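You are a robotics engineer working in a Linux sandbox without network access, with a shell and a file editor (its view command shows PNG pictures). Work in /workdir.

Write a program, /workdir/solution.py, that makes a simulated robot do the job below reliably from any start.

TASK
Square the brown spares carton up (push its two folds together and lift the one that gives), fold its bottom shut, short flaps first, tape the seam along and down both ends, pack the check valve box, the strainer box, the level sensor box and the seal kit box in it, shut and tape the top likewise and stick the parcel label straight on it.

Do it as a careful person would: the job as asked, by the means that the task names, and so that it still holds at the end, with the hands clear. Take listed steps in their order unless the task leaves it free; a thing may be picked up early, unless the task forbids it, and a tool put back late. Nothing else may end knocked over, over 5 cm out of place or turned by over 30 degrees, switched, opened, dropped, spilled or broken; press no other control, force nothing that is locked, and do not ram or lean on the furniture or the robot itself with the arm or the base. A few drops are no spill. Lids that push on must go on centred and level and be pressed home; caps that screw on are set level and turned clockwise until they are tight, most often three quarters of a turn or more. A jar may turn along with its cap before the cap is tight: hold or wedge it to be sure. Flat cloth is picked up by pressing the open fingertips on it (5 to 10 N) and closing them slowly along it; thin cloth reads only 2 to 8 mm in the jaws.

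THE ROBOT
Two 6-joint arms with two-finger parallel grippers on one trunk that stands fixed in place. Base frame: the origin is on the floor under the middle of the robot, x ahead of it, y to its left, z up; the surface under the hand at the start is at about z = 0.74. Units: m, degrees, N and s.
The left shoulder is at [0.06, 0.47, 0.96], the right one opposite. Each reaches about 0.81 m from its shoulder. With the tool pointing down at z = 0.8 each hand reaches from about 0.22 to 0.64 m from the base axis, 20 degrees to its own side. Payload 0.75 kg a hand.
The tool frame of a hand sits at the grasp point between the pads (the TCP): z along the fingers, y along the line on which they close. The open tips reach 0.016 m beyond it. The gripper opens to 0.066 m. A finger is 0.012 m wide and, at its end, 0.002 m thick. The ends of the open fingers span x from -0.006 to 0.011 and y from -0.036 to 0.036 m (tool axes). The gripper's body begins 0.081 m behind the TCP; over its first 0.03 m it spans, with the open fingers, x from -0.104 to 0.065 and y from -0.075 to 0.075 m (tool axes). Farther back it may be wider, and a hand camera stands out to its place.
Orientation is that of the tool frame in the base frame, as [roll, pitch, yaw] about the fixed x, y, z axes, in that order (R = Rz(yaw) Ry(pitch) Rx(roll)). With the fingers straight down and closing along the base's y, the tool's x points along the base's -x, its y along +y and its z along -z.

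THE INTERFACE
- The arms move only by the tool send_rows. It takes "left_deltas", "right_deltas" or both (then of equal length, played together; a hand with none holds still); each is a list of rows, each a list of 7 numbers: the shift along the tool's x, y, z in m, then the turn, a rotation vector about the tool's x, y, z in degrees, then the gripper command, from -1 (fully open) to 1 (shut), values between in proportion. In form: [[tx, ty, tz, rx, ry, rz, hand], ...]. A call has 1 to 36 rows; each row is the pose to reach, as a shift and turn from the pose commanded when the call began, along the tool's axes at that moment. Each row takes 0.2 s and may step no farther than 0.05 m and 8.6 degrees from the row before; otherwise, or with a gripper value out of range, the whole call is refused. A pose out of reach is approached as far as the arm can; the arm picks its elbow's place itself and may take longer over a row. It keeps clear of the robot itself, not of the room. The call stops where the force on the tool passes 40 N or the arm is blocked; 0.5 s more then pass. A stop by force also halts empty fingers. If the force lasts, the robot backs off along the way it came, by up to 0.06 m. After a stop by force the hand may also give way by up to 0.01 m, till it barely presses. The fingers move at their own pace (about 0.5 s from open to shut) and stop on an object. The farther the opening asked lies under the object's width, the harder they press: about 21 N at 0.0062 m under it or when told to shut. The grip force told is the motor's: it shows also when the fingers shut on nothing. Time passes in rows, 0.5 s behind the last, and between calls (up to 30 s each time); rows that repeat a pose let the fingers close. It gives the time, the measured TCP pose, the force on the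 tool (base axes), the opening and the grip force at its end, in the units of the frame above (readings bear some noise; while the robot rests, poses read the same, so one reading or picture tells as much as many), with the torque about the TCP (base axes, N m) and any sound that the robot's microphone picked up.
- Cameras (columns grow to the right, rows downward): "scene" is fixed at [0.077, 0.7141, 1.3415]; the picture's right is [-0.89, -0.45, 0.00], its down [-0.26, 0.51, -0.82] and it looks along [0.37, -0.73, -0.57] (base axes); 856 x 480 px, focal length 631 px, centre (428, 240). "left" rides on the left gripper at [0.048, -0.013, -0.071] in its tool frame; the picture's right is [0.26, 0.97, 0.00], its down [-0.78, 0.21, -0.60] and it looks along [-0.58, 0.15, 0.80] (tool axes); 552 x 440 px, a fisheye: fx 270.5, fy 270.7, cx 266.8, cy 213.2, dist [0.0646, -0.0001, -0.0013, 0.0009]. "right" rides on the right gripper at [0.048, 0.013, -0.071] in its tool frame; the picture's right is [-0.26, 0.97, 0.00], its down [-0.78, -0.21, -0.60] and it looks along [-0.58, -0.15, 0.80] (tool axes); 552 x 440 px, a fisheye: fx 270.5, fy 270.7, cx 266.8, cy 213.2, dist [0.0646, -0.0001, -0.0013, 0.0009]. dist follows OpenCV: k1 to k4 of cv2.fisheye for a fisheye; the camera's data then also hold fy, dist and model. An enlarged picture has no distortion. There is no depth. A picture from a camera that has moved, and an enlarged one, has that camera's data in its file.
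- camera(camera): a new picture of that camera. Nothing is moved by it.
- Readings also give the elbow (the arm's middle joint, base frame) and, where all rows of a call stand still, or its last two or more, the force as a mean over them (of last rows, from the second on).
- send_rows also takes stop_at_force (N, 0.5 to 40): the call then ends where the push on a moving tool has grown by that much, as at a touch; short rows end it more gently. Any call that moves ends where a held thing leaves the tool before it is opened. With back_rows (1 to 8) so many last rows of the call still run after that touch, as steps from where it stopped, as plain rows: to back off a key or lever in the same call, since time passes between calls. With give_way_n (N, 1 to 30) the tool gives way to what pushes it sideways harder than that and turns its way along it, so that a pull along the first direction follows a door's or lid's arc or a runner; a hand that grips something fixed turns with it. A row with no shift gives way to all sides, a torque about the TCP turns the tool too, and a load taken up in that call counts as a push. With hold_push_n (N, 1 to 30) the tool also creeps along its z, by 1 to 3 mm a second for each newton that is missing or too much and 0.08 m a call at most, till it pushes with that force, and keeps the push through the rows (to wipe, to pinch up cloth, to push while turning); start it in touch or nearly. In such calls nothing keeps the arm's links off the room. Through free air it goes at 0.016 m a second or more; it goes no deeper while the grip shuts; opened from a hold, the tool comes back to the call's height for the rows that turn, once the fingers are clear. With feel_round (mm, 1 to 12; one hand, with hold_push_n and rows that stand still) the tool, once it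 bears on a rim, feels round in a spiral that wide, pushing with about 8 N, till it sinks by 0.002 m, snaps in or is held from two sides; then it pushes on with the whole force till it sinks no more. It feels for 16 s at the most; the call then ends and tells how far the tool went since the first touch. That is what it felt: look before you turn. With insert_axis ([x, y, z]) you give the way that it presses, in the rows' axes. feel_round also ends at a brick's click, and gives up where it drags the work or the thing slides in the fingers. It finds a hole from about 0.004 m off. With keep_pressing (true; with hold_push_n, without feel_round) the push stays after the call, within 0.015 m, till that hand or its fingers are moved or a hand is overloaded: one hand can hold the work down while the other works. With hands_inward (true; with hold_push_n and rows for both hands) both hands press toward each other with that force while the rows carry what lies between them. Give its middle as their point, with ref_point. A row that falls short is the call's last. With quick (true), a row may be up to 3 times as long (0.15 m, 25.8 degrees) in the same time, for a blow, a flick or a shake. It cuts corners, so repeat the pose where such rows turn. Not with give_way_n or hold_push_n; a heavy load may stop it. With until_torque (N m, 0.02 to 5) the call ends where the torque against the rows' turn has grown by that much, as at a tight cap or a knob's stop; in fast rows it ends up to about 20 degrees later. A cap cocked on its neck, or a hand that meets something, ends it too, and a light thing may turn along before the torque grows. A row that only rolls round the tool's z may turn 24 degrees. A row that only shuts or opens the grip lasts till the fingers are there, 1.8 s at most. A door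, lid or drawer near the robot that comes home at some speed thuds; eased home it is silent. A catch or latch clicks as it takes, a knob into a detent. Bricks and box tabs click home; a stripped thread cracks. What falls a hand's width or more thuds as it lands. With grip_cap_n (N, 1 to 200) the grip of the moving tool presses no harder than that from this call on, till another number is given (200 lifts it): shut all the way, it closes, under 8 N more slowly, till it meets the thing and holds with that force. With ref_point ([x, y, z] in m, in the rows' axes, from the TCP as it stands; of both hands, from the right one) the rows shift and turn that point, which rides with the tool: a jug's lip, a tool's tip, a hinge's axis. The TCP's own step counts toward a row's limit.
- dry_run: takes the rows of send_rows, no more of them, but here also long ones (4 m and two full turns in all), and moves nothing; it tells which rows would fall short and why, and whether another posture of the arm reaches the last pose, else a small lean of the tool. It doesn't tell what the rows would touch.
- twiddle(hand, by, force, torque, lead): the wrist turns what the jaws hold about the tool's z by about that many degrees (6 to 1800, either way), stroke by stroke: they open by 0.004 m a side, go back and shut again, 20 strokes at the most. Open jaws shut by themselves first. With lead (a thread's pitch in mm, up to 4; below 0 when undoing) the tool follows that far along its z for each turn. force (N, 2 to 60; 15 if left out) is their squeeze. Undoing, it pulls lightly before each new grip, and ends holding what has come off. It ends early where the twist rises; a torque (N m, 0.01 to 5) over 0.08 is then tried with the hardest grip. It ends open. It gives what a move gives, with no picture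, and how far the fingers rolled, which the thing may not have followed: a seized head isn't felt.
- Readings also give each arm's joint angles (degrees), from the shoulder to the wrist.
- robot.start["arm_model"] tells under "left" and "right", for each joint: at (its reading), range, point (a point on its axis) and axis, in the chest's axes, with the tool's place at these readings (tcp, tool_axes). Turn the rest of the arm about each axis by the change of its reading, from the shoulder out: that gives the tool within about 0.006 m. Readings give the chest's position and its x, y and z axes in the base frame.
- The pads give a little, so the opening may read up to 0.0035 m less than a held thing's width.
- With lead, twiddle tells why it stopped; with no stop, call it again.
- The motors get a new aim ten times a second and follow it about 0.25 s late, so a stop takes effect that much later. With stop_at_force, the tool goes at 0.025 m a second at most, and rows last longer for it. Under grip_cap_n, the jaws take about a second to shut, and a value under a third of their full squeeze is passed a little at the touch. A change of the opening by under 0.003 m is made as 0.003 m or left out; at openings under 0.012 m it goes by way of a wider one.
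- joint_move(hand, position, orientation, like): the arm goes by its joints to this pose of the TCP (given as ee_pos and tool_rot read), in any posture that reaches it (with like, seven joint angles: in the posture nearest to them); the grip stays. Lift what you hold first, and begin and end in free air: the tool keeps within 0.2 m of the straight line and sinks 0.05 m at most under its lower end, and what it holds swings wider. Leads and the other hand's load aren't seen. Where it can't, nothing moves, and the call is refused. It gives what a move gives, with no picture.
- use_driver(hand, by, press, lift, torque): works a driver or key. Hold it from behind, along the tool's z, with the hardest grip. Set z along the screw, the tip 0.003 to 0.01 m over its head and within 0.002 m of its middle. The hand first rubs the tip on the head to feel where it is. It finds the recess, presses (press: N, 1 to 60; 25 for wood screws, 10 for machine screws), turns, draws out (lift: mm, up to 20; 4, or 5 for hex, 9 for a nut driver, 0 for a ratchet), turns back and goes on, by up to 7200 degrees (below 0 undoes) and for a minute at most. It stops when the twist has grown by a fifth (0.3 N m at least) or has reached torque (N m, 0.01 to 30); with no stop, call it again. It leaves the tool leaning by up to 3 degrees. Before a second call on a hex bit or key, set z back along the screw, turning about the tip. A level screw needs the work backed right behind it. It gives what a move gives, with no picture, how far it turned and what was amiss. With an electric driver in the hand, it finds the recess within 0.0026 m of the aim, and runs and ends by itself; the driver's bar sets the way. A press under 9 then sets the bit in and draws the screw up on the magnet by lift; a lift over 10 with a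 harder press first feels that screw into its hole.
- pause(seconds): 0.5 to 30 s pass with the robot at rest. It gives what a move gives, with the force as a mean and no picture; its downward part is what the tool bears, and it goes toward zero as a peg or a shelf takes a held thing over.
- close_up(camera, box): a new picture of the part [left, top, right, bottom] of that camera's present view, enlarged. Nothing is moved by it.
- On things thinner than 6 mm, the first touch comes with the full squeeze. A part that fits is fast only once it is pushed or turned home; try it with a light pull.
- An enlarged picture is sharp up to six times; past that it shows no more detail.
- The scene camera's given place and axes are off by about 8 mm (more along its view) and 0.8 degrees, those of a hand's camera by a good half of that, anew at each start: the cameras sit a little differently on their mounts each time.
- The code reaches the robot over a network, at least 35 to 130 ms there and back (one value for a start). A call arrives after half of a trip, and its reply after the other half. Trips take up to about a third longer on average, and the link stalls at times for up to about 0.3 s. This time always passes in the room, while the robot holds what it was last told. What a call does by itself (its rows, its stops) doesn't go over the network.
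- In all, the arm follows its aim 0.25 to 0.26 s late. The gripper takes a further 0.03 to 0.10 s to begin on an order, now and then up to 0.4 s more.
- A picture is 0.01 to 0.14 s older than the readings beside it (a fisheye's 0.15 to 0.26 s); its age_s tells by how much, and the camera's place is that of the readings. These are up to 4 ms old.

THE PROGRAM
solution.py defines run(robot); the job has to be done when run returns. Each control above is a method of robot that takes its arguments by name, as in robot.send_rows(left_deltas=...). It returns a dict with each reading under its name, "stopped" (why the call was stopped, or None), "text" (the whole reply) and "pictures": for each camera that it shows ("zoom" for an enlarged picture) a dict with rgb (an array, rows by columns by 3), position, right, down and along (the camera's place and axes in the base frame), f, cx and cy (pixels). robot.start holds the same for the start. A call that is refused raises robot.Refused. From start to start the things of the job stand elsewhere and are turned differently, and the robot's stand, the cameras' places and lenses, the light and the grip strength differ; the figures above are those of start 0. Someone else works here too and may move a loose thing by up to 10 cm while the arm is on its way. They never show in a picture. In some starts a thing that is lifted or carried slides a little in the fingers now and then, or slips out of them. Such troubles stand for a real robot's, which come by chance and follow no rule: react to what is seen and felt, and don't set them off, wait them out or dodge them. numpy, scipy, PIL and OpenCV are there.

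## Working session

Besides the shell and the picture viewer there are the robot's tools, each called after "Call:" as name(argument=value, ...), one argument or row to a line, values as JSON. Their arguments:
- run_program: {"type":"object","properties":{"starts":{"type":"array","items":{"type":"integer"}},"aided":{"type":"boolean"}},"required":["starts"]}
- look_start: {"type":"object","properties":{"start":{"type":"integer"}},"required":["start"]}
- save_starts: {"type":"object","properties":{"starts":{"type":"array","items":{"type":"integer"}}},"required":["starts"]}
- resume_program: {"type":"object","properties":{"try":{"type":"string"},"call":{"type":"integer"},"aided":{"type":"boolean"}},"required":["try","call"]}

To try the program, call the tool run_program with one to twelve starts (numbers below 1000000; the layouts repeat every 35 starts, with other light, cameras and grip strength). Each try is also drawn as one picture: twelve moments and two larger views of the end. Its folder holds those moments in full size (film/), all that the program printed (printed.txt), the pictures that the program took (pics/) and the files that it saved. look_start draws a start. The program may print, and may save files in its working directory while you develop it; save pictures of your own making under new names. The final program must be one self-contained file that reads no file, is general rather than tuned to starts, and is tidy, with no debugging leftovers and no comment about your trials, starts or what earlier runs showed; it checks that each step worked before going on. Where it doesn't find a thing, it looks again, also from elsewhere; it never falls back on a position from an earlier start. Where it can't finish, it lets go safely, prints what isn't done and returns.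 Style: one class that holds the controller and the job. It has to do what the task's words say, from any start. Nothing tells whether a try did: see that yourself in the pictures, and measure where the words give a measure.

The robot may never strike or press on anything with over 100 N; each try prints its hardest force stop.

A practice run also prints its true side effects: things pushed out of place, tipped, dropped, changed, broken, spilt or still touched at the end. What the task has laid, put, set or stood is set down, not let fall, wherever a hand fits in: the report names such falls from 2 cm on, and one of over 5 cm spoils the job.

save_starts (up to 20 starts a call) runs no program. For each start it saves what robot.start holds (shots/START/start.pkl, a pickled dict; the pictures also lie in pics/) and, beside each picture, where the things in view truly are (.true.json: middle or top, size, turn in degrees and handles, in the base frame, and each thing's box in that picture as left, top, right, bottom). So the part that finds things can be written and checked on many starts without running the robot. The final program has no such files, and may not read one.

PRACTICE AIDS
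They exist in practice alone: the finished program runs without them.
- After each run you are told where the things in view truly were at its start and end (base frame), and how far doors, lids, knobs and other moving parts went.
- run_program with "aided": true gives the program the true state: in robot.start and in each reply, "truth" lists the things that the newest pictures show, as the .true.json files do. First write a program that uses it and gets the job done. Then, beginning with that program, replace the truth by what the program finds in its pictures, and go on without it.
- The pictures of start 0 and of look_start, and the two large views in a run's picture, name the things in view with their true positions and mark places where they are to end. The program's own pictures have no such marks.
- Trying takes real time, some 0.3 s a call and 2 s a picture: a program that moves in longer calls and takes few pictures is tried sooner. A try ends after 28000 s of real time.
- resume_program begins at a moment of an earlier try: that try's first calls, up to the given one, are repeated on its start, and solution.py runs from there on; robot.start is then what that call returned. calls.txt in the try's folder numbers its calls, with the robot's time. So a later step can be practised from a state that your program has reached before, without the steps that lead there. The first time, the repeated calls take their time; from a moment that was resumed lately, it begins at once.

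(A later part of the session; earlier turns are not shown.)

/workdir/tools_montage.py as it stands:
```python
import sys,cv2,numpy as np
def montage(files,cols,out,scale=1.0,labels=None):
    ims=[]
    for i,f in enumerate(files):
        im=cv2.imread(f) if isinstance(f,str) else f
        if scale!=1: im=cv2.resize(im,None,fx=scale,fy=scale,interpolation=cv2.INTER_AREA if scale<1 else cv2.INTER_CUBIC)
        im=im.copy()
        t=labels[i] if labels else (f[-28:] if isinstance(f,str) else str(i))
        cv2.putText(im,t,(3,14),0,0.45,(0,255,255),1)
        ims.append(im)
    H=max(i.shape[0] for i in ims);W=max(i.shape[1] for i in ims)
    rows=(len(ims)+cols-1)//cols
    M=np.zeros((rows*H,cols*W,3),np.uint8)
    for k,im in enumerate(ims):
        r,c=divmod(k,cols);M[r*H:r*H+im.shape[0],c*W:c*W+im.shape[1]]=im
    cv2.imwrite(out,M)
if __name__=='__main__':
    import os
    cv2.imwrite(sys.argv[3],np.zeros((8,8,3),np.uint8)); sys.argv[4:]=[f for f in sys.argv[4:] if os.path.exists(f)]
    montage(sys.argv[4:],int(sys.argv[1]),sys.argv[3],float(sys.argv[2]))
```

```bash
cd /workdir && for f in x5 x6 x7 x9; do echo "#### $f"; cat dev/$f.py; done
```

```text
#### x5
WATCH[:]=['gun','tape']
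ROLLER=vec(.1415,-.0505,0)
def gun_at(P,s,lean):
    u=-UP*cos(lean)-s*sin(lean); w=np.cross(UP,s)
    return tool_at(P,np.column_stack([u,np.cross(w,u),w]),ROLLER)
def gun(c,p,sd,flip):
    c.swing(PARK,inverse('right',pose((.42,-.55,1.0),aim(vec(-.3,0,-1),vec(-1,0,0)))),rest=1); c.snap('g',cam='right')
    t=thing(c.truth,'blue tape gun'); G=pose((*t['centre'][:2],.769),rz(t['yaw'])); u,v=G[:3,0],G[:3,1]
    R=aim(u*cos(p)-UP*sin(p),u if flip else -u); T=pose(carry(G,(-.052,-.017,-.006)),R)
    c.swing(right=inverse('right',shifted(T,(0,0,.09))),rest=1); c.settle('right')
    c.glide(right=T,step=.01,rest=1); c.settle('right'); c.jaws('right',0); c.show('shut','right'); c.snap('shut',cam='right')
    grip=inv(G)@c.where('right')
    c.load['right']=(.4,carry(inv(grip),(.02,0,0)))
    def regrip(tag):
        nonlocal grip
        G1=gun_truth(c,c.where('right')@inv(grip)); new=inv(G1)@c.where('right'); log(tag,'roller',carry(G1,ROLLER).round(3),'grip',new[:3,3].round(3),turn_of(new@inv(grip)).round(1)); return new
    c.glide(right=shifted(T,(0,0,.2)),step=.015,rest=2); c.snap('lift',cam='right'); grip=regrip('lift')
    t=thing(c.truth0,'brown spares carton'); M=carry(pose((*t['centre'][:2],TABLE),rz(t['yaw'])),(.08,0.0,0)); s=vec(cos(sd),sin(sd),0)
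    at=lambda d,z,l: gun_at(M+s*d+UP*(z+.012+.011),s,l)@grip
    c.swing(right=inverse('right',at(-.1,.08,-10),c.goal['right']),rest=1); c.settle('right'); c.snap('hang',cam='right'); grip=regrip('hang')
    c.swing(left=inverse('left',tool_at(M+(vec(-0.1,.3,.15) if flip else vec(-.06,.24,.13)),aim(vec(0.4 if flip else .35,-1,-.5),-UP))),rest=1)
    def both(tag):
        c.show(tag,'right'); peek(c,tag,M,110); regrip(tag); c.snap(tag,cam='left')
    both('ready'); c.mark('ready')
    c.glide(right=at(-.1,-.008,-10),step=.008,rest=1); both('press')
    c.glide(right=at(-.04,-.008,-10),step=.006,rest=1); both('p1')
    c.glide(right=at(.04,-.008,-10),step=.006,rest=1); both('p2')
    c.glide(right=at(.04,-.005,-36),twist=3,rest=1); both('l36')
    c.glide(right=at(.1,.03,-36),step=.004,rest=1); both('pull')
    c.glide(right=at(.1,.07,-70),step=.004,twist=2,rest=1); both('l70')
    c.glide(right=at(.12,.07,-70),step=.004,rest=1); both('pull')
    c.glide(right=at(.12,.12,-30),step=.008,rest=1); both('up')
    log([t for t in c.truth if 'carton' not in t['name'] and 'box' not in t['name']])
def square(c):
    t=thing(c.truth0,'brown spares carton'); C=pose((*t['centre'][:2],TABLE),rz(t['yaw'])); ex,ey=C[:3,0],C[:3,1]; mid=carry(C,(.0,0,.08))
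    def chisel(hand,x,z,a,y=0,off=None):
        s=SIDE[hand]; R=aim(s*ex*sin(a)-UP*cos(a),-ey)
        return tool_at(carry(C,(x,y,z)),R,(0,(np.sign(R[:,1]@(s*ex+UP)))*(.002*(a<80) if off is None else off),.016))
    L=lambda x,z,a=42: chisel('left',x,z,a); R=lambda x,z,a=40: chisel('right',x,z,a,0,-.033)
    arc=lambda a,r=.143,t=40: R(.11+r*cos(a),.0035+r*sin(a),t)
    c.swing(inverse('left',L(-.135,.12)),inverse('right',R(.285,.12)),grips={'left':1,'right':-1})
    c.glide(L(-.13,.02),R(.28,.02),rest=1); c.settle('left','right')
    c.glide(L(-.122,.0025),R(.272,.009),step=.006,rest=1); c.settle('left','right',within=.001); c.show('down')
    c.glide(L(-.107,.0025),R(.25,.009),step=.004,rest=1); c.show('touch')
    c.glide(right=[arc(a,.138) for a in range(4,21,2)],rest=1); c.show('lift'); peek(c,'lift',mid)
    c.glide(right=[arc(a) for a in range(22,61,4)]+[arc(a,.146) for a in range(62,91,4)],rest=1); peek(c,'90',mid,250)
    c.glide(right=[arc(90,.146,3)],rest=1);  c.glide(right=[arc(90,.139,3)],step=.003,rest=1); c.show('press','right'); peek(c,'press',mid,250)
    c.glide(left=[L(-.135,.004),L(-.16,.1,42),L(-.27,.15,42)],step=.015,rest=1); peek(c,'over',mid,250)
    c.mark('top')
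    top=lambda a: R(.11+.15*cos(a),.003+.15*sin(a)-.0105*np.clip((150-a)/40,0,1),3)
    A=np.arange(90,146,5); c.glide(right=[top(a) for a in A],step=.01,rest=2); c.show('o','right'); peek(c,'o',mid,250)
    c.glide(right=[top(a) for a in A[::-1]],step=.01,rest=1); peek(c,'b',mid,250)
    c.glide(right=shifted(c.aimed('right'),UP*.04+ex*.02),step=.005,rest=2); peek(c,'rest',mid,250)
    c.call('pause',seconds=10); peek(c,'rest',mid,250)
    c.mark('rest')
    t=thing(c.truth,'brown spares carton'); C=pose((*t['centre'][:2],TABLE),rz(t['yaw'])); ex,ey=C[:3,0],C[:3,1]
    R=lambda x,z,a=40: chisel('right',x,z,a)
    c.glide([L(-.17,.15,50),L(-.14,.107,55)],[R(.17,.2,45),R(.14,.107,90)],grips={'right':-1},rest=1); c.settle('left','right')
    c.glide(L(-.116,.107,55),R(.116,.107,90),step=.005,rest=1); peek(c,'near',mid,250)
    c.glide(L(-.107,.107,55),R(.106,.107,90),step=.003,rest=1); c.show('squeeze'); peek(c,'squeeze',mid,250)
    c.C=C; c.mark('held')
def turn_up(c):
    C=c.C; ex,ey=C[:3,0],C[:3,1]; mid=carry(C,(.0,0,.14))
    A=pose(carry(C,(0,0,.107)),C[:3,:3]); l0=c.aimed('left'); r0=inv(A)@c.aimed('right')
    def both(dy,z,roll,pitch=0,skew=0):
        B=shifted(A,ey*dy+UP*(z-.107)); tip=pose((.106,0,0))
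        return shifted(l0,B[:3,3]-A[:3,3]),B@tip@pose(matrix=ry(-pitch)@rx(-roll))@inv(tip)@r0
    def go(*W,**k): c.glide([w[0] for w in W],[w[1] for w in W],**k)
    go(both(0,.19,0),step=.01,rest=1); c.show('up'); peek(c,'up',mid,250)
    go(both(0.02,.19,45),both(0.03,.19,90),twist=5,rest=1); c.show('rolled'); peek(c,'rolled',mid,250)
    c.mark('air')
    go(both(0.03,.15,90,25),both(0.03,.12,90,25),step=.008,twist=4,rest=1); c.show('set'); peek(c,'set',mid,250)
    c.mark('set')
    c.glide(shifted(c.aimed('left'),-ex*.06),shifted(c.aimed('right'),ex*.06),step=.006,rest=1); peek(c,'free',mid,250)
    c.call('pause',seconds=10); peek(c,'free',mid,250)
    c.mark('free')
def run(robot):
    c=begin(robot)
    if c.which==14: square(c); turn_up(c)
    else: gun(c,50,68,0)
#### x6
MOCK=__name__=='<run_path>'
def stand_truth(c):
    t=thing(c.truth,'brown spares carton'); w=[x['now'] for x in c.truth if x['name'].endswith(('left wall','right wall'))]; th=w[0] if w else 90
    R=rz(t['yaw']+180); return pose(vec(*t['centre'][:2],TABLE)+R@vec(-.075*cos(th),-.075*sin(th),0),R)
def grab(c):
    t=thing(c.truth,'brown spares carton'); C=pose((*t['centre'][:2],TABLE),rz(t['yaw'])); ex,ey=C[:3,0],C[:3,1]; mid=carry(C,(.0,0,.14))
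    def tip(hand,x,z,a):
        s=SIDE[hand]; R=aim(s*ex*sin(a)-UP*cos(a),-ey)
        return tool_at(carry(C,(x,-.032,z)),R,(0,0,.016))
    L=lambda x,z,a: tip('left',x,z,a); R=lambda x,z,a: tip('right',x,z,a)
    c.glide([L(-.17,.15,50),L(-.14,.1,55)],[R(.17,.2,45),R(.14,.1,90)],grips={'right':-1},rest=1); c.settle('left','right')
    c.glide(L(-.118,.1,55),R(.118,.1,90),step=.005,rest=1)
    c.glide(L(-.104,.1,55),R(.103,.1,90),step=.003,rest=1); c.show('squeeze'); peek(c,'squeeze',mid,250)
    A=pose(carry(C,(0,-.032,.1)),C[:3,:3]); l0=inv(A)@c.aimed('left'); r0=inv(A)@c.aimed('right')
    goal=pose((.41,-.122,0),rz(-98))
    def both(share,z,roll):
        B=blend(A,goal,share); B[2,3]=TABLE+z
        return B@l0,B@pose(matrix=rx(-roll))@r0
    def go(*W,**k): c.glide([w[0] for w in W],[w[1] for w in W],**k)
    for w in ((0,.13,0),(0,.2,0),(0,.2,45),(0,.2,90),(.5,.2,90),(1,.2,90)):
        go(both(*w),step=.01,twist=5,rest=1); c.show(w); peek(c,'roll',mid,250)
        assert MOCK or thing(c.truth,'brown spares carton')['centre'][2]>.75
    go(both(1,.163,90),step=.008,twist=4,rest=1); c.show('set'); peek(c,'set',mid,250)
    ex=goal[:3,0]
    c.glide(shifted(c.aimed('left'),-ex*.05),shifted(c.aimed('right'),ex*.05),step=.008,rest=1); peek(c,'free',mid,250)
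    c.K=stand_truth(c) if thing(c.truth,'brown spares carton')['tilt']>80 else pose((.385,-.118,TABLE),rz(82)); log(c.K); c.mark('free')
def shorts(c):
    K=c.K; X,Y=K[:3,0],K[:3,1]; mid=carry(K,(0,0,.17)); H=.168
    def tip(hand,a,r,t,off=.002):
        s=SIDE[hand]; R=aim(-s*X*sin(t)-UP*cos(t),UP-s*X)
        return tool_at(carry(K,(s*(.11-r*sin(a)+off*cos(a)),0,H+r*cos(a)+off*sin(a))),R,(.007*np.clip((100-t-a)/10,-1,1),0,.016))
    def go(W,**k): c.glide([tip('left',*w) for w in W],[tip('right',*w) for w in W],**k)
    c.glide(shifted(c.aimed('left'),UP*.05),shifted(c.aimed('right'),UP*.06),grips={'left':1,'right':1})
    c.swing(*[inverse(h,tip(h,0,.055,55,.06),c.goal[h]) for h in SIDE]); go([(0,.055,55,.015)],rest=1); c.settle('left','right'); peek(c,'pre',mid,200)
    tilt=lambda a: np.interp(a,[0,60,130,150],[55,50,30,22])
    last=0
    for most,hold in ((90,0),(90,10),(110,0),(125,0),(140,0)):
        go([(a,.055,tilt(a)) for a in np.arange(last,most+1,5)],rest=1); peek(c,f'f{most}',mid,200); c.show(most)
        if hold: c.call('pause',seconds=hold)
        go([(a,.055,tilt(a)) for a in np.arange(most,most-71,-10)],rest=1); peek(c,f'r{most}',mid,200); last=most-70
        c.mark(f'r{most}')
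def run(robot):
    c=begin(robot); grab(c); shorts(c)
#### x7
MOCK=__name__=='<run_path>'
WATCH[:]=['tape']
def stand_truth(c):
    t=thing(c.truth,'brown spares carton'); w=[x['now'] for x in c.truth if x['name'].endswith(('left wall','right wall'))]; th=w[0] if w else 90
    R=rz(t['yaw']+180); return pose(vec(*t['centre'][:2],TABLE)+R@vec(-.075*cos(th),-.075*sin(th),0),R)
def shorts(c,most,hold,first=0):
    K=c.K; X,Y=K[:3,0],K[:3,1]; mid=carry(K,(0,0,.17)); H=.168
    def tip(hand,a,r,t,off=.002):
        s=SIDE[hand]; R=aim(-s*X*sin(t)-UP*cos(t),Y)
        return tool_at(carry(K,(s*(.11-r*sin(a)+off*cos(a)),0,H+r*cos(a)+off*sin(a))),R,(0,.034*np.sign(R[2,1]),.016))
    def go(W,**k): c.glide([tip('left',*w) for w in W],[tip('right',*w) for w in W],**k)
    if not first: c.glide(shifted(c.aimed('left'),UP*.03),shifted(c.aimed('right'),UP*.04+X*-.03),grips={'left':-1,'right':-1})
    c.swing(*[inverse(h,tip(h,first,.045,50,.05),c.goal[h]) for h in SIDE],grips={'left':-1,'right':-1}); go([(first,.045,50,.015)],rest=1); c.settle('left','right')
    tilt=lambda a: np.interp(a,[0,60,100,150],[50,45,33,20])
    go([(a,.045,tilt(a)) for a in np.arange(first,most+1,4)],rest=1); c.show(most); c.settle('left','right'); peek(c,f'f{most}',mid,200); c.show(most)
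    c.call('pause',seconds=hold)
    go([(a,.045,tilt(a)) for a in np.arange(most,49,-10)]+[(50,.07,45,.04)],rest=1); peek(c,f'r{most}',mid,200)
    c.trim={h:np.zeros(6) for h in SIDE}
    c.mark(f'shorts{most}')
def longs(c):
    if not MOCK: c.K=stand_truth(c)
    K=c.K; X,Y=K[:3,0],K[:3,1]; mid=carry(K,(0,0,.17)); H=.1715
    def tip(hand,a,r,off=.002,x=0,t=46):
        s=SIDE[hand]; R=aim(-s*X*sin(t)-UP*cos(t),Y)
        return tool_at(carry(K,(s*x,s*(.075-r*sin(a)+off*cos(a)),H+r*cos(a)+off*sin(a))),R,(-s*.007*cos(a),0,.016))
    def go(W,**k): c.glide([tip('left',*w) for w in W],[tip('right',*w) for w in W],**k)
    go([(0,.13,-.06,.08),(0,.12,.02,.04),(0,.064,.02,-.016)],grips={'left':1,'right':1},rest=1); c.settle('left','right'); peek(c,'pre',mid,200)
    last=0; on=lambda a:(a,np.interp(a,[25,90],[.064,.05]),.002,np.interp(a,[0,25,50],[-.016,-.008,0]))
    for most in (25,45,65,90):
        go([on(a) for a in np.arange(last,most+1,5)],rest=1); peek(c,f'l{most}',mid,200); c.show(most); last=most
        if most==25 and min([t['now'] for t in c.truth if t['name'].endswith(('front bottom flap','back bottom flap'))])<10:
            go([(0,.064,.02,-.016),(0,.12,.02,.04),(0,.13,-.06,.08)],rest=1); peek(c,'jam',mid,200)
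            if not MOCK: c.K=stand_truth(c)
            return False
    c.call('pause',seconds=10)
    go([on(a) for a in np.arange(90,29,-10)]+[(30,.09,.02,.06)],rest=1); peek(c,'rl',mid,200)
    c.mark('longs'); return True
def hold(c):
    c.K=K=c.K if MOCK else stand_truth(c); X,Y=K[:3,0],K[:3,1]; mid=carry(K,(0,0,.17)); H=.1735
    T=lambda z: tool_at(carry(K,(.075,0,H+z)),aim(-X*sin(30)-UP*cos(30),UP-X),(-.006,0,.016))
    c.glide(right=shifted(c.aimed('right'),-X*.1+UP*.02))
    c.swing(left=inverse('left',T(.09),c.goal['left']),grips={'left':-1},rest=1); c.settle('left')
    c.glide(left=T(-.008),step=.008,rest=1); c.show('hold','left'); peek(c,'hold',mid,200)
    c.mark('hold')
def run(robot):
    c=begin(robot); longs(c); hold(c)
#### x9
WATCH[:]=['tape']
ROLLER=vec(.1415,-.0505,0); H=.1735
def gun_at(P,s,lean):
    u=-UP*cos(lean)-s*sin(lean); w=np.cross(UP,s)
    return tool_at(P,np.column_stack([u,np.cross(w,u),w]),ROLLER)
def longs(c):
    if not MOCK: c.K=stand_truth(c)
    K=c.K; mid=carry(K,(0,0,.17))
    def pinch(hand,a,back=0,K=K,dz=0,t=55):
        s=SIDE[hand]; F=K@pose((0,s*.073,.1715+dz),rx(s*a))
        return F@pose((s*.088,0,.052),aim(vec(-s*sin(t),0,-cos(t)),UP))@pose((0,0,-back))
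    def go(W,**k): c.glide([pinch('left',*w) for w in W],[pinch('right',*w) for w in W],**k)
    c.swing(*[inverse(h,pinch(h,0,.08),c.goal[h]) for h in SIDE],gaps={'left':.05,'right':.05},rest=1); c.settle('left','right')
    go([(0,0)],step=.01,rest=1); c.settle('left','right'); c.jaws(0,0)
    c.K=K2=pose((.39,-.115,TABLE),rz(80)); X,Y=K2[:3,0],K2[:3,1]
    go([(a,0,blend(K,K2,min(a/25,1)),-.005) for a in np.linspace(0,74,16)],rest=1,twist=5); c.call('pause',seconds=10)
    c.glide(left=[pinch('left',a,0,K2) for a in np.linspace(72,42,6)],twist=5); c.jaws(left=.025)
    T=lambda y,z: tool_at(carry(K2,(.07,y,H+z)),aim(-X*sin(30)-UP*cos(30),UP-X),(-.006,0,.016))
    c.glide(left=[pinch('left',42,.06,K2),shifted(pinch('left',42,.06,K2),UP*.03)],step=.015)
    c.glide(left=[T(.012,.085),T(.012,.055)],gaps={'left':JAW},rest=1); c.settle('left'); peek(c,'over',mid,200)
    c.glide(left=[T(.012,.038),T(.005,.027),T(0,.017)],step=.006,gaps={'left':[JAW,JAW,.055]},pushes={'left':-UP*6},rest=2); c.show('half','left'); peek(c,'half',mid,200)
    c.jaws(right=.012); c.glide(right=[pinch('right',70,.05,K2),shifted(pinch('right',70,.09,K2),UP*.04)],step=.012,rest=1); peek(c,'out',mid,200)
    c.glide(left=T(0,0),step=.004,gaps={'left':[.055,.046]},pushes={'left':-UP*17},rest=2); c.show('hold','left'); peek(c,'hold',mid,200)
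    if not MOCK:
        c.K=stand_truth(c); log(c.K); assert min(t['now'] for t in c.truth if t['name'].endswith(('front bottom flap','back bottom flap')))>80
    c.mark('hold')
def regrip(c,tag):
    if MOCK: return
    G1=gun_truth(c,c.where('right')@inv(c.held)); new=inv(G1)@c.where('right'); log(tag,'roller',carry(inv(c.K),carry(G1,ROLLER)).round(3),'grip',new[:3,3].round(3),turn_of(new@inv(c.held)).round(1)); return new
def gun(c,p=50):
    c.swing(right=inverse('right',pose((.42,-.55,1.0),aim(vec(-.3,0,-1),vec(-1,0,0)))),gaps={'right':JAW},rest=1)
    t=dict(centre=[.494,-.589],yaw=12); G=pose((*t['centre'][:2],.769),rz(t['yaw'])); u,v=G[:3,0],G[:3,1]
    T=pose(carry(G,(-.052,-.017,-.006)),aim(u*cos(p)-UP*sin(p),-u))
    c.swing(right=inverse('right',shifted(T,(0,0,.09))),rest=1); c.settle('right')
    c.glide(right=T,step=.01,rest=1); c.settle('right'); c.jaws(right=0); c.show('shut','right')
    c.held=inv(G)@c.where('right'); c.load['right']=(.4,carry(inv(c.held),(.02,0,0))); c.tip['right']=carry(inv(c.held),ROLLER); c.G0=G
    c.glide(right=shifted(T,(0,0,.2)),step=.015,rest=2)
    K=c.K; X=K[:3,0]
    c.swing(right=inverse('right',at(c,-.16,.15,-10),c.goal['right']),rest=1); c.settle('right'); c.snap('hang',cam='right'); c.held=regrip(c,'hang') if not MOCK else c.held
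    c.mark('gun')
def at(c,x,z,l): return gun_at(carry(c.K,(x,0,z)),c.K[:3,0],l)@c.held
def both(c,tag,x=-.11):
    c.show(tag,'right'); peek(c,tag,carry(c.K,(x,0,.15)),150); regrip(c,tag)
def tape(c):
    K=c.K; X=K[:3,0]; r=.012
    c.glide(right=at(c,-.135,H-.045,0),step=.008,rest=1); c.settle('right'); both(c,'pre'); c.held=regrip(c,'pre') if not MOCK else c.held
    c.glide(right=at(c,-.11-r,H-.045,0),step=.003,pushes={'right':X*2.5},rest=2); both(c,'press')
    c.mark('press')
    c.glide(right=at(c,-.11-r,H-.02,0),step=.004,pushes={'right':X*2.5+UP*2},rest=1); both(c,'up')
    c.glide(right=at(c,-.11-r,H+.005,0),step=.004,pushes={'right':X*1+UP*3},rest=1); both(c,'up')
    c.glide(right=at(c,-.11-r,H+.025,0),step=.004,pushes={'right':UP*3},rest=1); both(c,'above')
    c.mark('above')
    c.glide(right=[at(c,-.11,H+.022,-10),at(c,-.10,H+r,-18)],step=.004,twist=3,pushes={'right':X*2},rest=1); both(c,'corner')
    c.glide(right=at(c,-.095,H+r,-18),step=.002,pushes={'right':-UP*7+X*2},rest=1); both(c,'down')
    for x in (-.06,-.02): c.glide(right=at(c,x,H+r,-18),step=.005,pushes={'right':-UP*7+X*3},rest=1); both(c,'top',-.08)
    c.mark('top')
def corner(c):
    K=c.K; X,Y=K[:3,0],K[:3,1]; d=unit(X*cos(55)+Y*sin(55))
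    T=lambda z: tool_at(carry(K,(.08,.063,H+z)),aim(-d*sin(35)-UP*cos(35),UP)@rz(45),(-.006,0,.016))
    c.glide(left=shifted(c.aimed('left'),UP*.02),pushes={'left':np.zeros(3)},step=.007,rest=1); peek(c,'let',carry(K,(0,0,.15)),150)
    c.glide(left=[T(.025),T(.005)],gaps={'left':0},rest=1); c.glide(left=T(0),step=.002,pushes={'left':-UP*12},rest=2); c.show('corner','left')
def eye(c,tag):
    both(c,tag,0.05); c.snap(tag,cam='left')
def finish(c):
    K=c.K; X=K[:3,0]; r=.012; corner(c); eye(c,'corner')
    c.glide(right=at(c,.05,H+r,-18),step=.006,rest=1); eye(c,'mid')
    c.glide(right=at(c,.10,H+r,-18),step=.006,rest=1); eye(c,'end'); c.mark('end')
    c.glide(right=at(c,.11,H+r,-18),step=.004,pushes={'right':X*3})
    for b in (0,20,35,50,65):
        c.glide(right=at(c,.11+.075*cos(b)+r*sin(b),H-.075*sin(b)+r*cos(b),-18),step=.005,pushes={'right':3*(X*cos(b)-UP*sin(b))},rest=1); eye(c,f'b{b}')
    c.mark('b65')
    c.glide(right=at(c,.21,H-.05,-18),step=.005,pushes={'right':X*0},rest=1); eye(c,'away')
    c.glide(right=[at(c,.19,H+.04,-18),at(c,.14,H+.06,-25),at(c,-.1,H+.12,-25)],step=.01,rest=1); eye(c,'away')
def wall_view(c,tag):
    K=c.K; X,Y=K[:3,0],K[:3,1]
    c.glide(left=shifted(c.aimed('left'),UP*.04),pushes={'left':np.zeros(3)},step=.01)
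    c.swing(left=inverse('left',pose(carry(K,(.2,0.03,.2)),aim(-X*sin(70)-UP*cos(70),UP-X)@rz(20)),c.goal['left']),gaps={'left':JAW},rest=2); c.snap(tag,cam='left')
def centre(c,f=15):
    K=c.K; X=K[:3,0]; T=lambda z: tool_at(carry(K,(.06,0,H+z)),aim(-X*sin(30)-UP*cos(30),UP-X),(-.006,0,.016))
    c.swing(left=inverse('left',T(.04),c.goal['left']),gaps={'left':JAW}); c.glide(left=T(.003),step=.01,rest=1); c.glide(left=[T(.002),T(.001),T(0)],pushes={'left':-UP*f},rest=1)
def walls(c):
    X=c.K[:3,0]; r=.012; c.push['right']=np.zeros(3); c.anchor('right')
    for l,f in ((0,5),(-27,5),(-27,8),(0,8)):
        c.glide(right=[at(c,-.16,H+.02,l),at(c,-.14,H-.06,l)],step=.015,rest=1); c.settle('right'); peek(c,'pre',carry(c.K,(-.11,0,.15)),150); c.held=regrip(c,'pre') if not MOCK else c.held
        c.glide(right=at(c,-.11-r,H-.06,l),step=.004); c.glide(right=[at(c,-.11-r,H-.06+i*.001,l) for i in (1,2,3)],pushes={'right':X*f},rest=2)
        c.glide(right=at(c,-.11-r,H-.02,l),step=.004,rest=1); both(c,f'up{l}_{f}')
        c.glide(right=[at(c,-.13,H-.02,l),at(c,-.15,H+.01,l)],step=.006,pushes={'right':X*0}); c.glide(right=at(c,-.1,H+.1,-5),rest=1); both(c,f'off{l}_{f}')
def heard(c): return c.last_sound
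def low(c,f=15):
    K=c.K; X=K[:3,0]; T=lambda z: tool_at(carry(K,(.08,0,H+z)),aim(-X*sin(50)-UP*cos(50),UP-X),(-.006,0,.016))
    c.glide(left=shifted(c.aimed('left'),UP*.04),pushes={'left':np.zeros(3)},step=.01)
    c.swing(left=inverse('left',T(.04),c.goal['left']),gaps={'left':JAW}); c.glide(left=T(.003),step=.01,rest=1); c.glide(left=[T(.002),T(.001),T(0)],pushes={'left':-UP*f},rest=1)
def starts(c):
    X,Y=c.K[:3,0],c.K[:3,1]; r=.012; c.push['right']=np.zeros(3); c.anchor('right')
    for l,y in ((-18,0),(8,0),(28,0),(-18,.045)):
        A=lambda x,z,l=l: shifted(at(c,x,H+r+z,l),Y*y)
        c.glide(right=[A(-.11,.03),A(-.09,.012)],step=.015,rest=1); c.settle('right'); peek(c,'pre',carry(c.K,(-.11,0,.15)),150); c.held=regrip(c,'pre') if not MOCK else c.held
        x=-.09; c.sounds=[]
        for f in (1,2,3,4,5.5,7,9):
            x+=.005; c.glide(right=A(x,0),step=.004,pushes={'right':-UP*f},rest=2)
            if c.sounds: break
        log('LEAN',l,y,'force',f,c.sounds); both(c,f'on{l}')
        c.glide(right=[A(x+.01,.04,0),A(x-.06,.08,0)],step=.01,pushes={'right':X*0},rest=1); log(c.sounds)
def run(robot):
    c=begin(robot); c.adrift["left"]=True; X=c.K[:3,0]; c.glide(right=[at(c,.16,H+.04,-18),at(c,.14,H+.06,-25),at(c,-.1,H+.12,-25)],step=.012,pushes={"right":X*0},rest=1); low(c); c.mark('taped'); starts(c)
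```

```bash
cd /workdir && for f in x12 x14; do echo "#### $f"; cat dev/$f.py; done; cat dev/consts.py | cut -c1-400; cat lg lg2 mt; cat dev/an.py dev/lay.py
```

```text
#### x12
WATCH[:]=['tape']
ROLLER=vec(.1415,-.0505,0); H=.1735
def gun_at(P,s,lean):
    u=-UP*cos(lean)-s*sin(lean); w=np.cross(UP,s)
    return tool_at(P,np.column_stack([u,np.cross(w,u),w]),ROLLER)
def regrip(c,tag):
    if MOCK: return
    G1=gun_truth(c,c.where('right')@inv(c.held)); new=inv(G1)@c.where('right'); log(tag,'roller',carry(inv(c.K),carry(G1,ROLLER)).round(3),'grip',new[:3,3].round(3),turn_of(new@inv(c.held)).round(1)); return new

def at(c,x,z,l): return gun_at(carry(c.K,(x,0,z)),c.K[:3,0],l)@c.held
def both(c,tag,x=-.11):
    c.show(tag,'right'); peek(c,tag,carry(c.K,(x,0,.15)),150); regrip(c,tag)
def near(c,hand,T,sign=1):
    q=inverse(hand,T,None,-999)
    return q if q[4]*sign>0 and abs(q[5])<172 and abs(q[3])<172 else vec(*q[:3],wrap(q[3]+180),-q[4],wrap(q[5]+180))
def put(c):
    T=c.G0@c.held; c.anchor('right')
    c.swing(right=near(c,'right',shifted(T,UP*.15)),rest=1); c.glide(right=shifted(T,UP*.02),rest=1); c.settle('right'); c.glide(right=T,step=.005,rest=1); c.load['right']=None; c.tip['right']=np.zeros(3)
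    c.jaws(right=JAW); c.glide(right=shifted(T,UP*.12))
def yaw(c):
    peek(c,'k',carry(c.K,(0,0,.15)),200); c.K=K=c.K if MOCK else stand_truth(c); log(K); K2=pose((.38,-.17,TABLE),rz(126))
    c.glide(left=shifted(c.aimed('left'),UP*.05),pushes={'left':np.zeros(3)},step=.01)
    def tip(hand,K,x,z):
        s=SIDE[hand]; return K@tool_at((s*x,0,z),aim(vec(-s*sin(35),0,-cos(35)),-UP),(0,0,.016))
    c.swing(*[near(c,h,tip(h,K,.15,.23)) for h in SIDE],gaps={'left':JAW,'right':JAW})
    def go(W,**k): c.glide([tip('left',*w) for w in W],[tip('right',*w) for w in W],**k)
    go([(K,.13,.13),(K,.112,.13)],step=.01,rest=1); go([(blend(K,K2,f),.112,.13) for f in np.linspace(0,1,12)],rest=1); go([(K2,.14,.13),(K2,.15,.24)],step=.01,rest=1)
    peek(c,'yaw',carry(K2,(0,0,.15)),200); c.K=K2 if MOCK else stand_truth(c); log(c.K)
def hold(c,f=15):
    K=c.K; X=K[:3,0]; T=lambda z: tool_at(carry(K,(.07,0,H+z)),aim(-X*sin(35)-UP*cos(35),-UP),(.006,0,.016))
    c.swing(left=near(c,'left',T(.04)),gaps={'left':.046}); c.glide(left=T(.003),step=.01,rest=1); c.glide(left=[T(.002),T(.001),T(0)],pushes={'left':-UP*f},rest=1)
def corner(c):
    K=c.K; X,Y=K[:3,0],K[:3,1]; d=unit(X*cos(50)-Y*sin(50))
    T=lambda z: tool_at(carry(K,(.07,-.063,H+z)),aim(-d*sin(45)-UP*cos(45),-UP),(.006,0,.016))
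    c.glide(left=shifted(c.aimed('left'),UP*.02),pushes={'left':np.zeros(3)},step=.007)
    c.glide(left=[T(.025),T(.005)],gaps={'left':0},rest=1); c.glide(left=[T(.002),T(.001),T(0)],pushes={'left':-UP*12},rest=1); c.show('corner','left')
def gun(c,p=48):
    G=c.G0; u=G[:3,0]; T=pose(carry(G,(-.045,-.017,-.004)),aim(u*cos(p)-UP*sin(p),u))
    c.swing(right=near(c,'right',shifted(T,(0,0,.12))),gaps={'right':.05},rest=1); c.settle('right'); c.snap('g',cam='right')
    c.glide(right=T,step=.01,rest=1); c.settle('right'); c.jaws(right=0); c.show('shut','right'); c.snap('shut',cam='right')
    c.held=inv(G)@c.where('right'); c.load['right']=(.45,carry(inv(c.held),(.02,0,0))); c.tip['right']=carry(inv(c.held),ROLLER)
    c.glide(right=shifted(T,(0,0,.22)),step=.015,rest=2); c.held=pose(carry(inv(pose()),(-.047,-.012,-.008)),aim(vec(cos(36),0,-sin(36)),vec(1,0,0)))
    c.swing(right=near(c,'right',at(c,-.06,.23,-5)),rest=1); c.settle('right'); c.snap('hang',cam='right'); peek(c,'hang',carry(c.K,(-.05,0,.25)),200); c.held=regrip(c,'hang') if not MOCK else c.held
    c.tip['right']=carry(inv(c.held),ROLLER); corner(c); c.mark('gun')

r=.012; E=.113
def views(c):
    K=c.K; X,Y=K[:3,0],K[:3,1]
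    c.glide(right=[at(c,.17,H+.05,10),at(c,.1,H+.08,0),at(c,-.1,H+.1,-10)],rest=1)
    c.glide(left=shifted(c.aimed('left'),UP*.04),pushes={'left':np.zeros(3)},step=.01)
    c.swing(left=near(c,'left',pose(carry(K,(.19,0,.24)),aim(-X*sin(20)-UP*cos(20),-UP))),gaps={'left':JAW},rest=2); c.snap('wall',cam='left'); both(c,'final',0); c.mark('done')
def far(c,L=52,f=3):
    K=c.K; X=K[:3,0]
    c.glide(right=at(c,.02,H+r+.005,-5),step=.008,rest=1); c.glide(right=at(c,.04,H+r,-5),step=.004,pushes={'right':-UP*7+X*2},rest=1); both(c,'top',.05)
    c.glide(right=at(c,E-.02,H+r,5),step=.006,twist=3,rest=1); both(c,'end',.05); c.held=regrip(c,'end') if not MOCK else c.held
    c.glide(right=[at(c,E-.005,H+r,25)]+[at(c,E+r*sin(a),H+r*cos(a),25+a/90*(L-25)) for a in range(0,91,10)],pushes={'right':-UP*2-X*f},rest=1); both(c,'over',.05)
    for z in (.015,.03,.05): c.glide(right=at(c,E+r,H-z,L),step=.004,rest=1); both(c,'down',.05)
    c.mark('down')
    for l in (42,34,26,18):
        d=max(r,.0112*sin(l)*-1+.0265*cos(l))
        c.glide(right=at(c,E+d,H-.05-(L-l)*.0002,l),twist=3,rest=2); both(c,f'cut{l}',.05)
    c.glide(right=at(c,E+.05,H-.05,20),step=.008,pushes={'right':0*X},rest=1); both(c,'off',0)
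def run(robot):
    c=begin(robot)
    if FROM=='taped': put(c); yaw(c); hold(c); gun(c)
    far(c); views(c)
#### x14
WATCH[:]=['tape']
ROLLER=vec(.1415,-.0505,0); H=.1735
def gun_at(P,s,lean):
    u=-UP*cos(lean)-s*sin(lean); w=np.cross(UP,s)
    return tool_at(P,np.column_stack([u,np.cross(w,u),w]),ROLLER)
def regrip(c,tag):
    if MOCK: return
    G1=gun_truth(c,c.where('right')@inv(c.held)); new=inv(G1)@c.where('right'); log(tag,'roller',carry(inv(c.K),carry(G1,ROLLER)).round(3),'grip',new[:3,3].round(3),turn_of(new@inv(c.held)).round(1)); return new

def at(c,x,z,l): return gun_at(carry(c.K,(x,0,z)),c.K[:3,0],l)@c.held
def both(c,tag,x=-.11):
    c.show(tag,'right'); peek(c,tag,carry(c.K,(x,0,.15)),150); regrip(c,tag)
def near(c,hand,T,sign=1):
    q=inverse(hand,T,None,-999)
    return q if q[4]*sign>0 and abs(q[5])<172 and abs(q[3])<172 else vec(*q[:3],wrap(q[3]+180),-q[4],wrap(q[5]+180))
def put(c):
    T=c.G0@c.held; c.anchor('right')
    c.swing(right=near(c,'right',shifted(T,UP*.15)),rest=1); c.glide(right=shifted(T,UP*.02),rest=1); c.settle('right'); c.glide(right=T,step=.005,rest=1); c.load['right']=None; c.tip['right']=np.zeros(3)
    c.jaws(right=JAW); c.glide(right=shifted(T,UP*.12))
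def yaw(c):
    peek(c,'k',carry(c.K,(0,0,.15)),200); c.K=K=c.K if MOCK else stand_truth(c); log(K); K2=pose((.395,-.185,TABLE),rz(130))
    c.glide(left=shifted(c.aimed('left'),UP*.05),pushes={'left':np.zeros(3)},step=.01)
    def tip(hand,K,x,z):
        s=SIDE[hand]; return K@tool_at((s*x,0,z),aim(vec(-s*sin(35),0,-cos(35)),-UP),(0,0,.016))
    c.swing(*[near(c,h,tip(h,K,.15,.23)) for h in SIDE],gaps={'left':JAW,'right':JAW})
    def go(W,**k): c.glide([tip('left',*w) for w in W],[tip('right',*w) for w in W],**k)
    go([(K,.13,.13),(K,.112,.13)],step=.01,rest=1); sq=lambda F,f:{h:-SIDE[h]*f*F[:3,0] for h in SIDE}; go([(K,.1125,.13),(K,.112,.13)],pushes=sq(K,4),rest=1)
    for a in (0,1,2): go([(blend(K,K2,(a+f)/3),.112,.13) for f in np.linspace(.25,1,4)],pushes=sq(blend(K,K2,(a+1)/3),4))
    go([(K2,.113,.13),(K2,.114,.13)],pushes=sq(K2,0)); go([(K2,.14,.13),(K2,.15,.24)],step=.01,rest=1)
    peek(c,'yaw',carry(K2,(0,0,.15)),200); c.K=K2 if MOCK else stand_truth(c); log(c.K)
def hold(c,f=15):
    K=c.K; X=K[:3,0]; T=lambda z: tool_at(carry(K,(.07,0,H+z)),aim(-X*sin(35)-UP*cos(35),-UP),(.006,0,.016))
    c.swing(left=near(c,'left',T(.04)),gaps={'left':.046}); c.glide(left=T(.003),step=.01,rest=1); c.glide(left=[T(.002),T(.001),T(0)],pushes={'left':-UP*f},rest=1)
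def corner(c):
    K=c.K; X,Y=K[:3,0],K[:3,1]; d=unit(X*cos(38)-Y*sin(38))
    T=lambda z: tool_at(carry(K,(.07,-.063,H+z)),aim(-d*sin(52)-UP*cos(52),-UP),(.006,0,.016))
    c.glide(left=shifted(c.aimed('left'),UP*.02),pushes={'left':np.zeros(3)},step=.007)
    c.glide(left=[T(.025),T(.005)],gaps={'left':0},rest=1); c.glide(left=[T(.002),T(.001),T(0)],pushes={'left':-UP*12},rest=1); c.show('corner','left')
def gun(c,p=48):
    G=c.G0; u=G[:3,0]; T=pose(carry(G,(-.045,-.017,-.004)),aim(u*cos(p)-UP*sin(p),u))
    c.swing(right=near(c,'right',shifted(T,(0,0,.12))),gaps={'right':.05},rest=1); c.settle('right'); c.snap('g',cam='right')
    c.glide(right=T,step=.01,rest=1); c.settle('right'); c.jaws(right=0); c.show('shut','right'); c.snap('shut',cam='right')
    c.held=inv(G)@c.where('right'); c.load['right']=(.45,carry(inv(c.held),(.02,0,0))); c.tip['right']=carry(inv(c.held),ROLLER)
    c.glide(right=shifted(T,(0,0,.22)),step=.015,rest=2); c.held=pose(carry(inv(pose()),(-.047,-.012,-.008)),aim(vec(cos(36),0,-sin(36)),vec(1,0,0)))
    c.swing(right=near(c,'right',at(c,-.06,.23,-5)),rest=1); c.settle('right'); c.snap('hang',cam='right'); peek(c,'hang',carry(c.K,(-.05,0,.25)),200); c.held=regrip(c,'hang') if not MOCK else c.held
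    c.tip['right']=carry(inv(c.held),ROLLER); corner(c); c.mark('gun')

r=.012; E=.113
def views(c):
    K=c.K; X,Y=K[:3,0],K[:3,1]
    c.glide(right=[at(c,.17,H+.05,10),at(c,.1,H+.08,0),at(c,-.1,H+.1,-10)],rest=1)
    c.glide(left=shifted(c.aimed('left'),UP*.04),pushes={'left':np.zeros(3)},step=.01)
    c.swing(left=near(c,'left',pose(carry(K,(.19,0,.24)),aim(-X*sin(20)-UP*cos(20),-UP))),gaps={'left':JAW},rest=2); c.snap('wall',cam='left'); both(c,'final',0); c.mark('done')
def far(c,L=52,f=3):
    K=c.K; X=K[:3,0]
    c.glide(right=at(c,.02,H+r+.005,-5),step=.008,rest=1); c.glide(right=at(c,.04,H+r,-5),step=.004,pushes={'right':-UP*7+X*2},rest=1); both(c,'top',.05)
    c.glide(right=at(c,E-.02,H+r,5),step=.006,twist=3,rest=1); both(c,'end',.05); c.held=regrip(c,'end') if not MOCK else c.held
    c.glide(right=[at(c,E-.005,H+r,25)]+[at(c,E+r*sin(a),H+r*cos(a),25+a/90*(L-25)) for a in range(0,91,10)],pushes={'right':-UP*2-X*f},rest=1); both(c,'over',.05)
    for z in (.015,.03,.05): c.glide(right=at(c,E+r,H-z,L),step=.004,rest=1); both(c,'down',.05)
    c.mark('down')
    for l in (42,34,26,18):
        d=max(r,.0112*sin(l)*-1+.0265*cos(l))
        c.glide(right=at(c,E+d,H-.05-(L-l)*.0002,l),twist=3,rest=2); both(c,f'cut{l}',.05)
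    c.glide(right=at(c,E+.05,H-.05,20),step=.008,pushes={'right':0*X},rest=1); both(c,'off',0)

def state(c,tag):
    r_=c.call('close_up',camera='scene',box=[300,100,500,220]) if 0 else None
    peek(c,tag,carry(c.K,(0,0,.2)),230)
    if MOCK: return
    G=inv(c.K)@gun_truth(c,c.where('right')@inv(c.held)); e=1000*(c.where('right')-c.aimed('right'))[:3,3]@c.K[:3,:3]
    log(tag,'roller',(1000*carry(G,ROLLER)).round(),'lean %.1f'%np.degrees(np.arctan2(-G[0,0],-G[2,0])),'side %.1f yaw %.1f'%(np.degrees(np.arcsin(G[2,2])),np.degrees(np.arcsin(G[0,2]))),'e',e.round(),c.sounds); 

def run(robot):
    c=begin(robot)
    if FROM=='taped': put(c); yaw(c); hold(c); gun(c)
    K=c.K; X=K[:3,0]; c.sounds=[]
    c.glide(right=[at(c,-.15,H+.03,-30),at(c,-.14,H-.04,-46)],step=.012,rest=1); z=.04
    for l in (-46,-50,-54,-58,-62,-66):
        z-=.002; c.glide(right=at(c,-E-r,H-z,l),step=.002,pushes={'right':X*4-UP*1.5},rest=2); state(c,f'l{l}')
        if c.sounds: break
    c.glide(right=at(c,-E-r,H-.045,l),step=.003,rest=1); state(c,'back'); c.glide(right=at(c,-E-r,H-.06,l),step=.003,rest=1); state(c,'back'); c.sounds=[]
    c.glide(right=at(c,-E-r,H-.002,l),step=.004,pushes={'right':X*4},rest=1); state(c,'up'); c.sounds=[]
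    c.glide(right=[at(c,-E-r*cos(a),H+r*sin(a),l+(-5-l)*a/90) for a in range(0,91,10)],pushes={'right':-UP*5+X*1},rest=1); state(c,'corner'); c.sounds=[]
    c.glide(right=[at(c,0,H+r,0),at(c,E-.005,H+r,25)],step=.008,twist=3,pushes={'right':-UP*6},rest=1); state(c,'end'); c.sounds=[]; c.mark('end')
    c.glide(right=[at(c,E+r*sin(a),H+r*cos(a),25+a/90*35) for a in range(0,91,10)],pushes={'right':-UP*2-X*3},rest=1); state(c,'over'); z=.005
    for l in (60,64,68,72,76):
        c.sounds=[]; z+=.006; c.glide(right=at(c,E+r,H-z,l),step=.002,twist=2,pushes={'right':-UP*2-X*4},rest=2); state(c,f'l{l}')
        if c.sounds: break
    c.sounds=[]; c.glide(right=at(c,E+r,H-.06,l),step=.004,rest=1); state(c,'down')
    c.glide(right=[at(c,E+r,H-.06,45),at(c,E+r+.004,H-.062,34)],twist=3,pushes={'right':-X*2},rest=2); state(c,'cut')
    c.glide(right=at(c,E+.05,H-.05,20),step=.008,pushes={'right':0*X},rest=1); views(c)
CAL={30: {'left': [-0.65, 0.79, 0.09, 0.23, 1.97, -0.46, 2.11, 1.85, -2.69, -0.25, 0.01, -0.02, -0.0, -0.09, -0.14, -0.11, -0.1, 0.19], 'right': [-0.05, 2.18, -1.76, -1.53, 2.17, -2.88, 4.22, 3.59, -15.69, -0.63, -0.05, -0.19, -0.0, -0.11, 0.07, -0.96, -0.7, -0.76]}, 22: {'left': [0.43, -0.36, 0.69, -0.19, -0.33, 1.51, -3.18, 3.73, 4.14, 0.37, 0.08, 0.09, 0.0, 0.01, -0.25, 0.61, 0.11, 0.72], 'righ
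CAMS=[[0.077, 0.7141, 1.3415], [0.1516, 0.6439, 1.4839], [0.4058, 0.1607, 1.768], [0.3802, -0.6895, 1.4028], [0.1908, -1.0585, 1.4827], [0.2421, -0.7127, 1.3831], [0.2588, 0.6485, 1.5671], [0.2337, -0.939, 1.8064], [0.1541, -0.7482, 1.5186], [0.1368, -0.6807, 1.5743], [0.1962, -1.221, 1.5693], [0.1661, -0.6226, 1.4372], [0.1839, 0.708, 1.3158], [0.1741, -0.7194, 1.5527], [0.1921, -0.6053, 1.6755],
#!/bin/bash
# compact log of a run dir
cut -c1-${2:-200} runs/$1/log.txt | sed -E 's/[a-z]*f=-?0( |$)//g; s/bw=[0-9]+ //; s/ \(the readings.*//'
#!/bin/bash
grep -v "^    \[" runs/$1/log.txt | sed -E 's/grip \[.*\] \[/[/; s/ q=.*//; s/ +/ /g' | cut -c1-${2:-110}
#!/bin/bash
# mt RUN cols scale n1 n2 ...   montage of the numbered snapshots (all if none) -> tmp/m.png
D=runs/$1; c=$2; s=$3; shift 3; F=""
if [ $# -eq 0 ]; then F=$(ls $D/s*.jpg); else for n in "$@"; do F="$F $(ls $D/s$(printf %04d $n)_*.jpg)"; done; fi
python3 tools_montage.py $c $s tmp/m.png $F
import sys,os,glob
sys.path.insert(0,'/workdir'); os.chdir('/workdir')
exec(''.join(open(f).read() for f in sorted(glob.glob('src/*.py')) if '99_' not in f)+open('dev/devtail.py').read()+open('dev/consts.py').read())
from tools_montage import montage
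cv2.imwrite('tmp/m.png',np.zeros((8,8,3),np.uint8))
def load(f): return pickle.load(open(f,'rb'))
import glob,json,numpy as np
def layout(k):
    tr={}
    for f in glob.glob(f'/workdir/shots/{k}/**/*.true.json',recursive=True):
        d=json.load(open(f)); d=d if isinstance(d,list) else d['things']
        for t in d: tr[t['name']]=t
    return tr
if __name__=='__main__':
  print(layout(14).get('carton leaflet'), layout(14).get('parcel label'), layout(14).get('label feeder'), layout(0).get('carton leaflet'))
  for k in range(35):
    tr=layout(k); f=lambda n:('%.2f %5.2f %4d'%(*tr[n]['centre'][:2],tr[n]['yaw']) if n in tr else ' '*15)
    print('%2d'%k,'|'.join(f(n) for n in('brown spares carton','carton leaflet','blue tape gun','parcel label','label feeder')))
```

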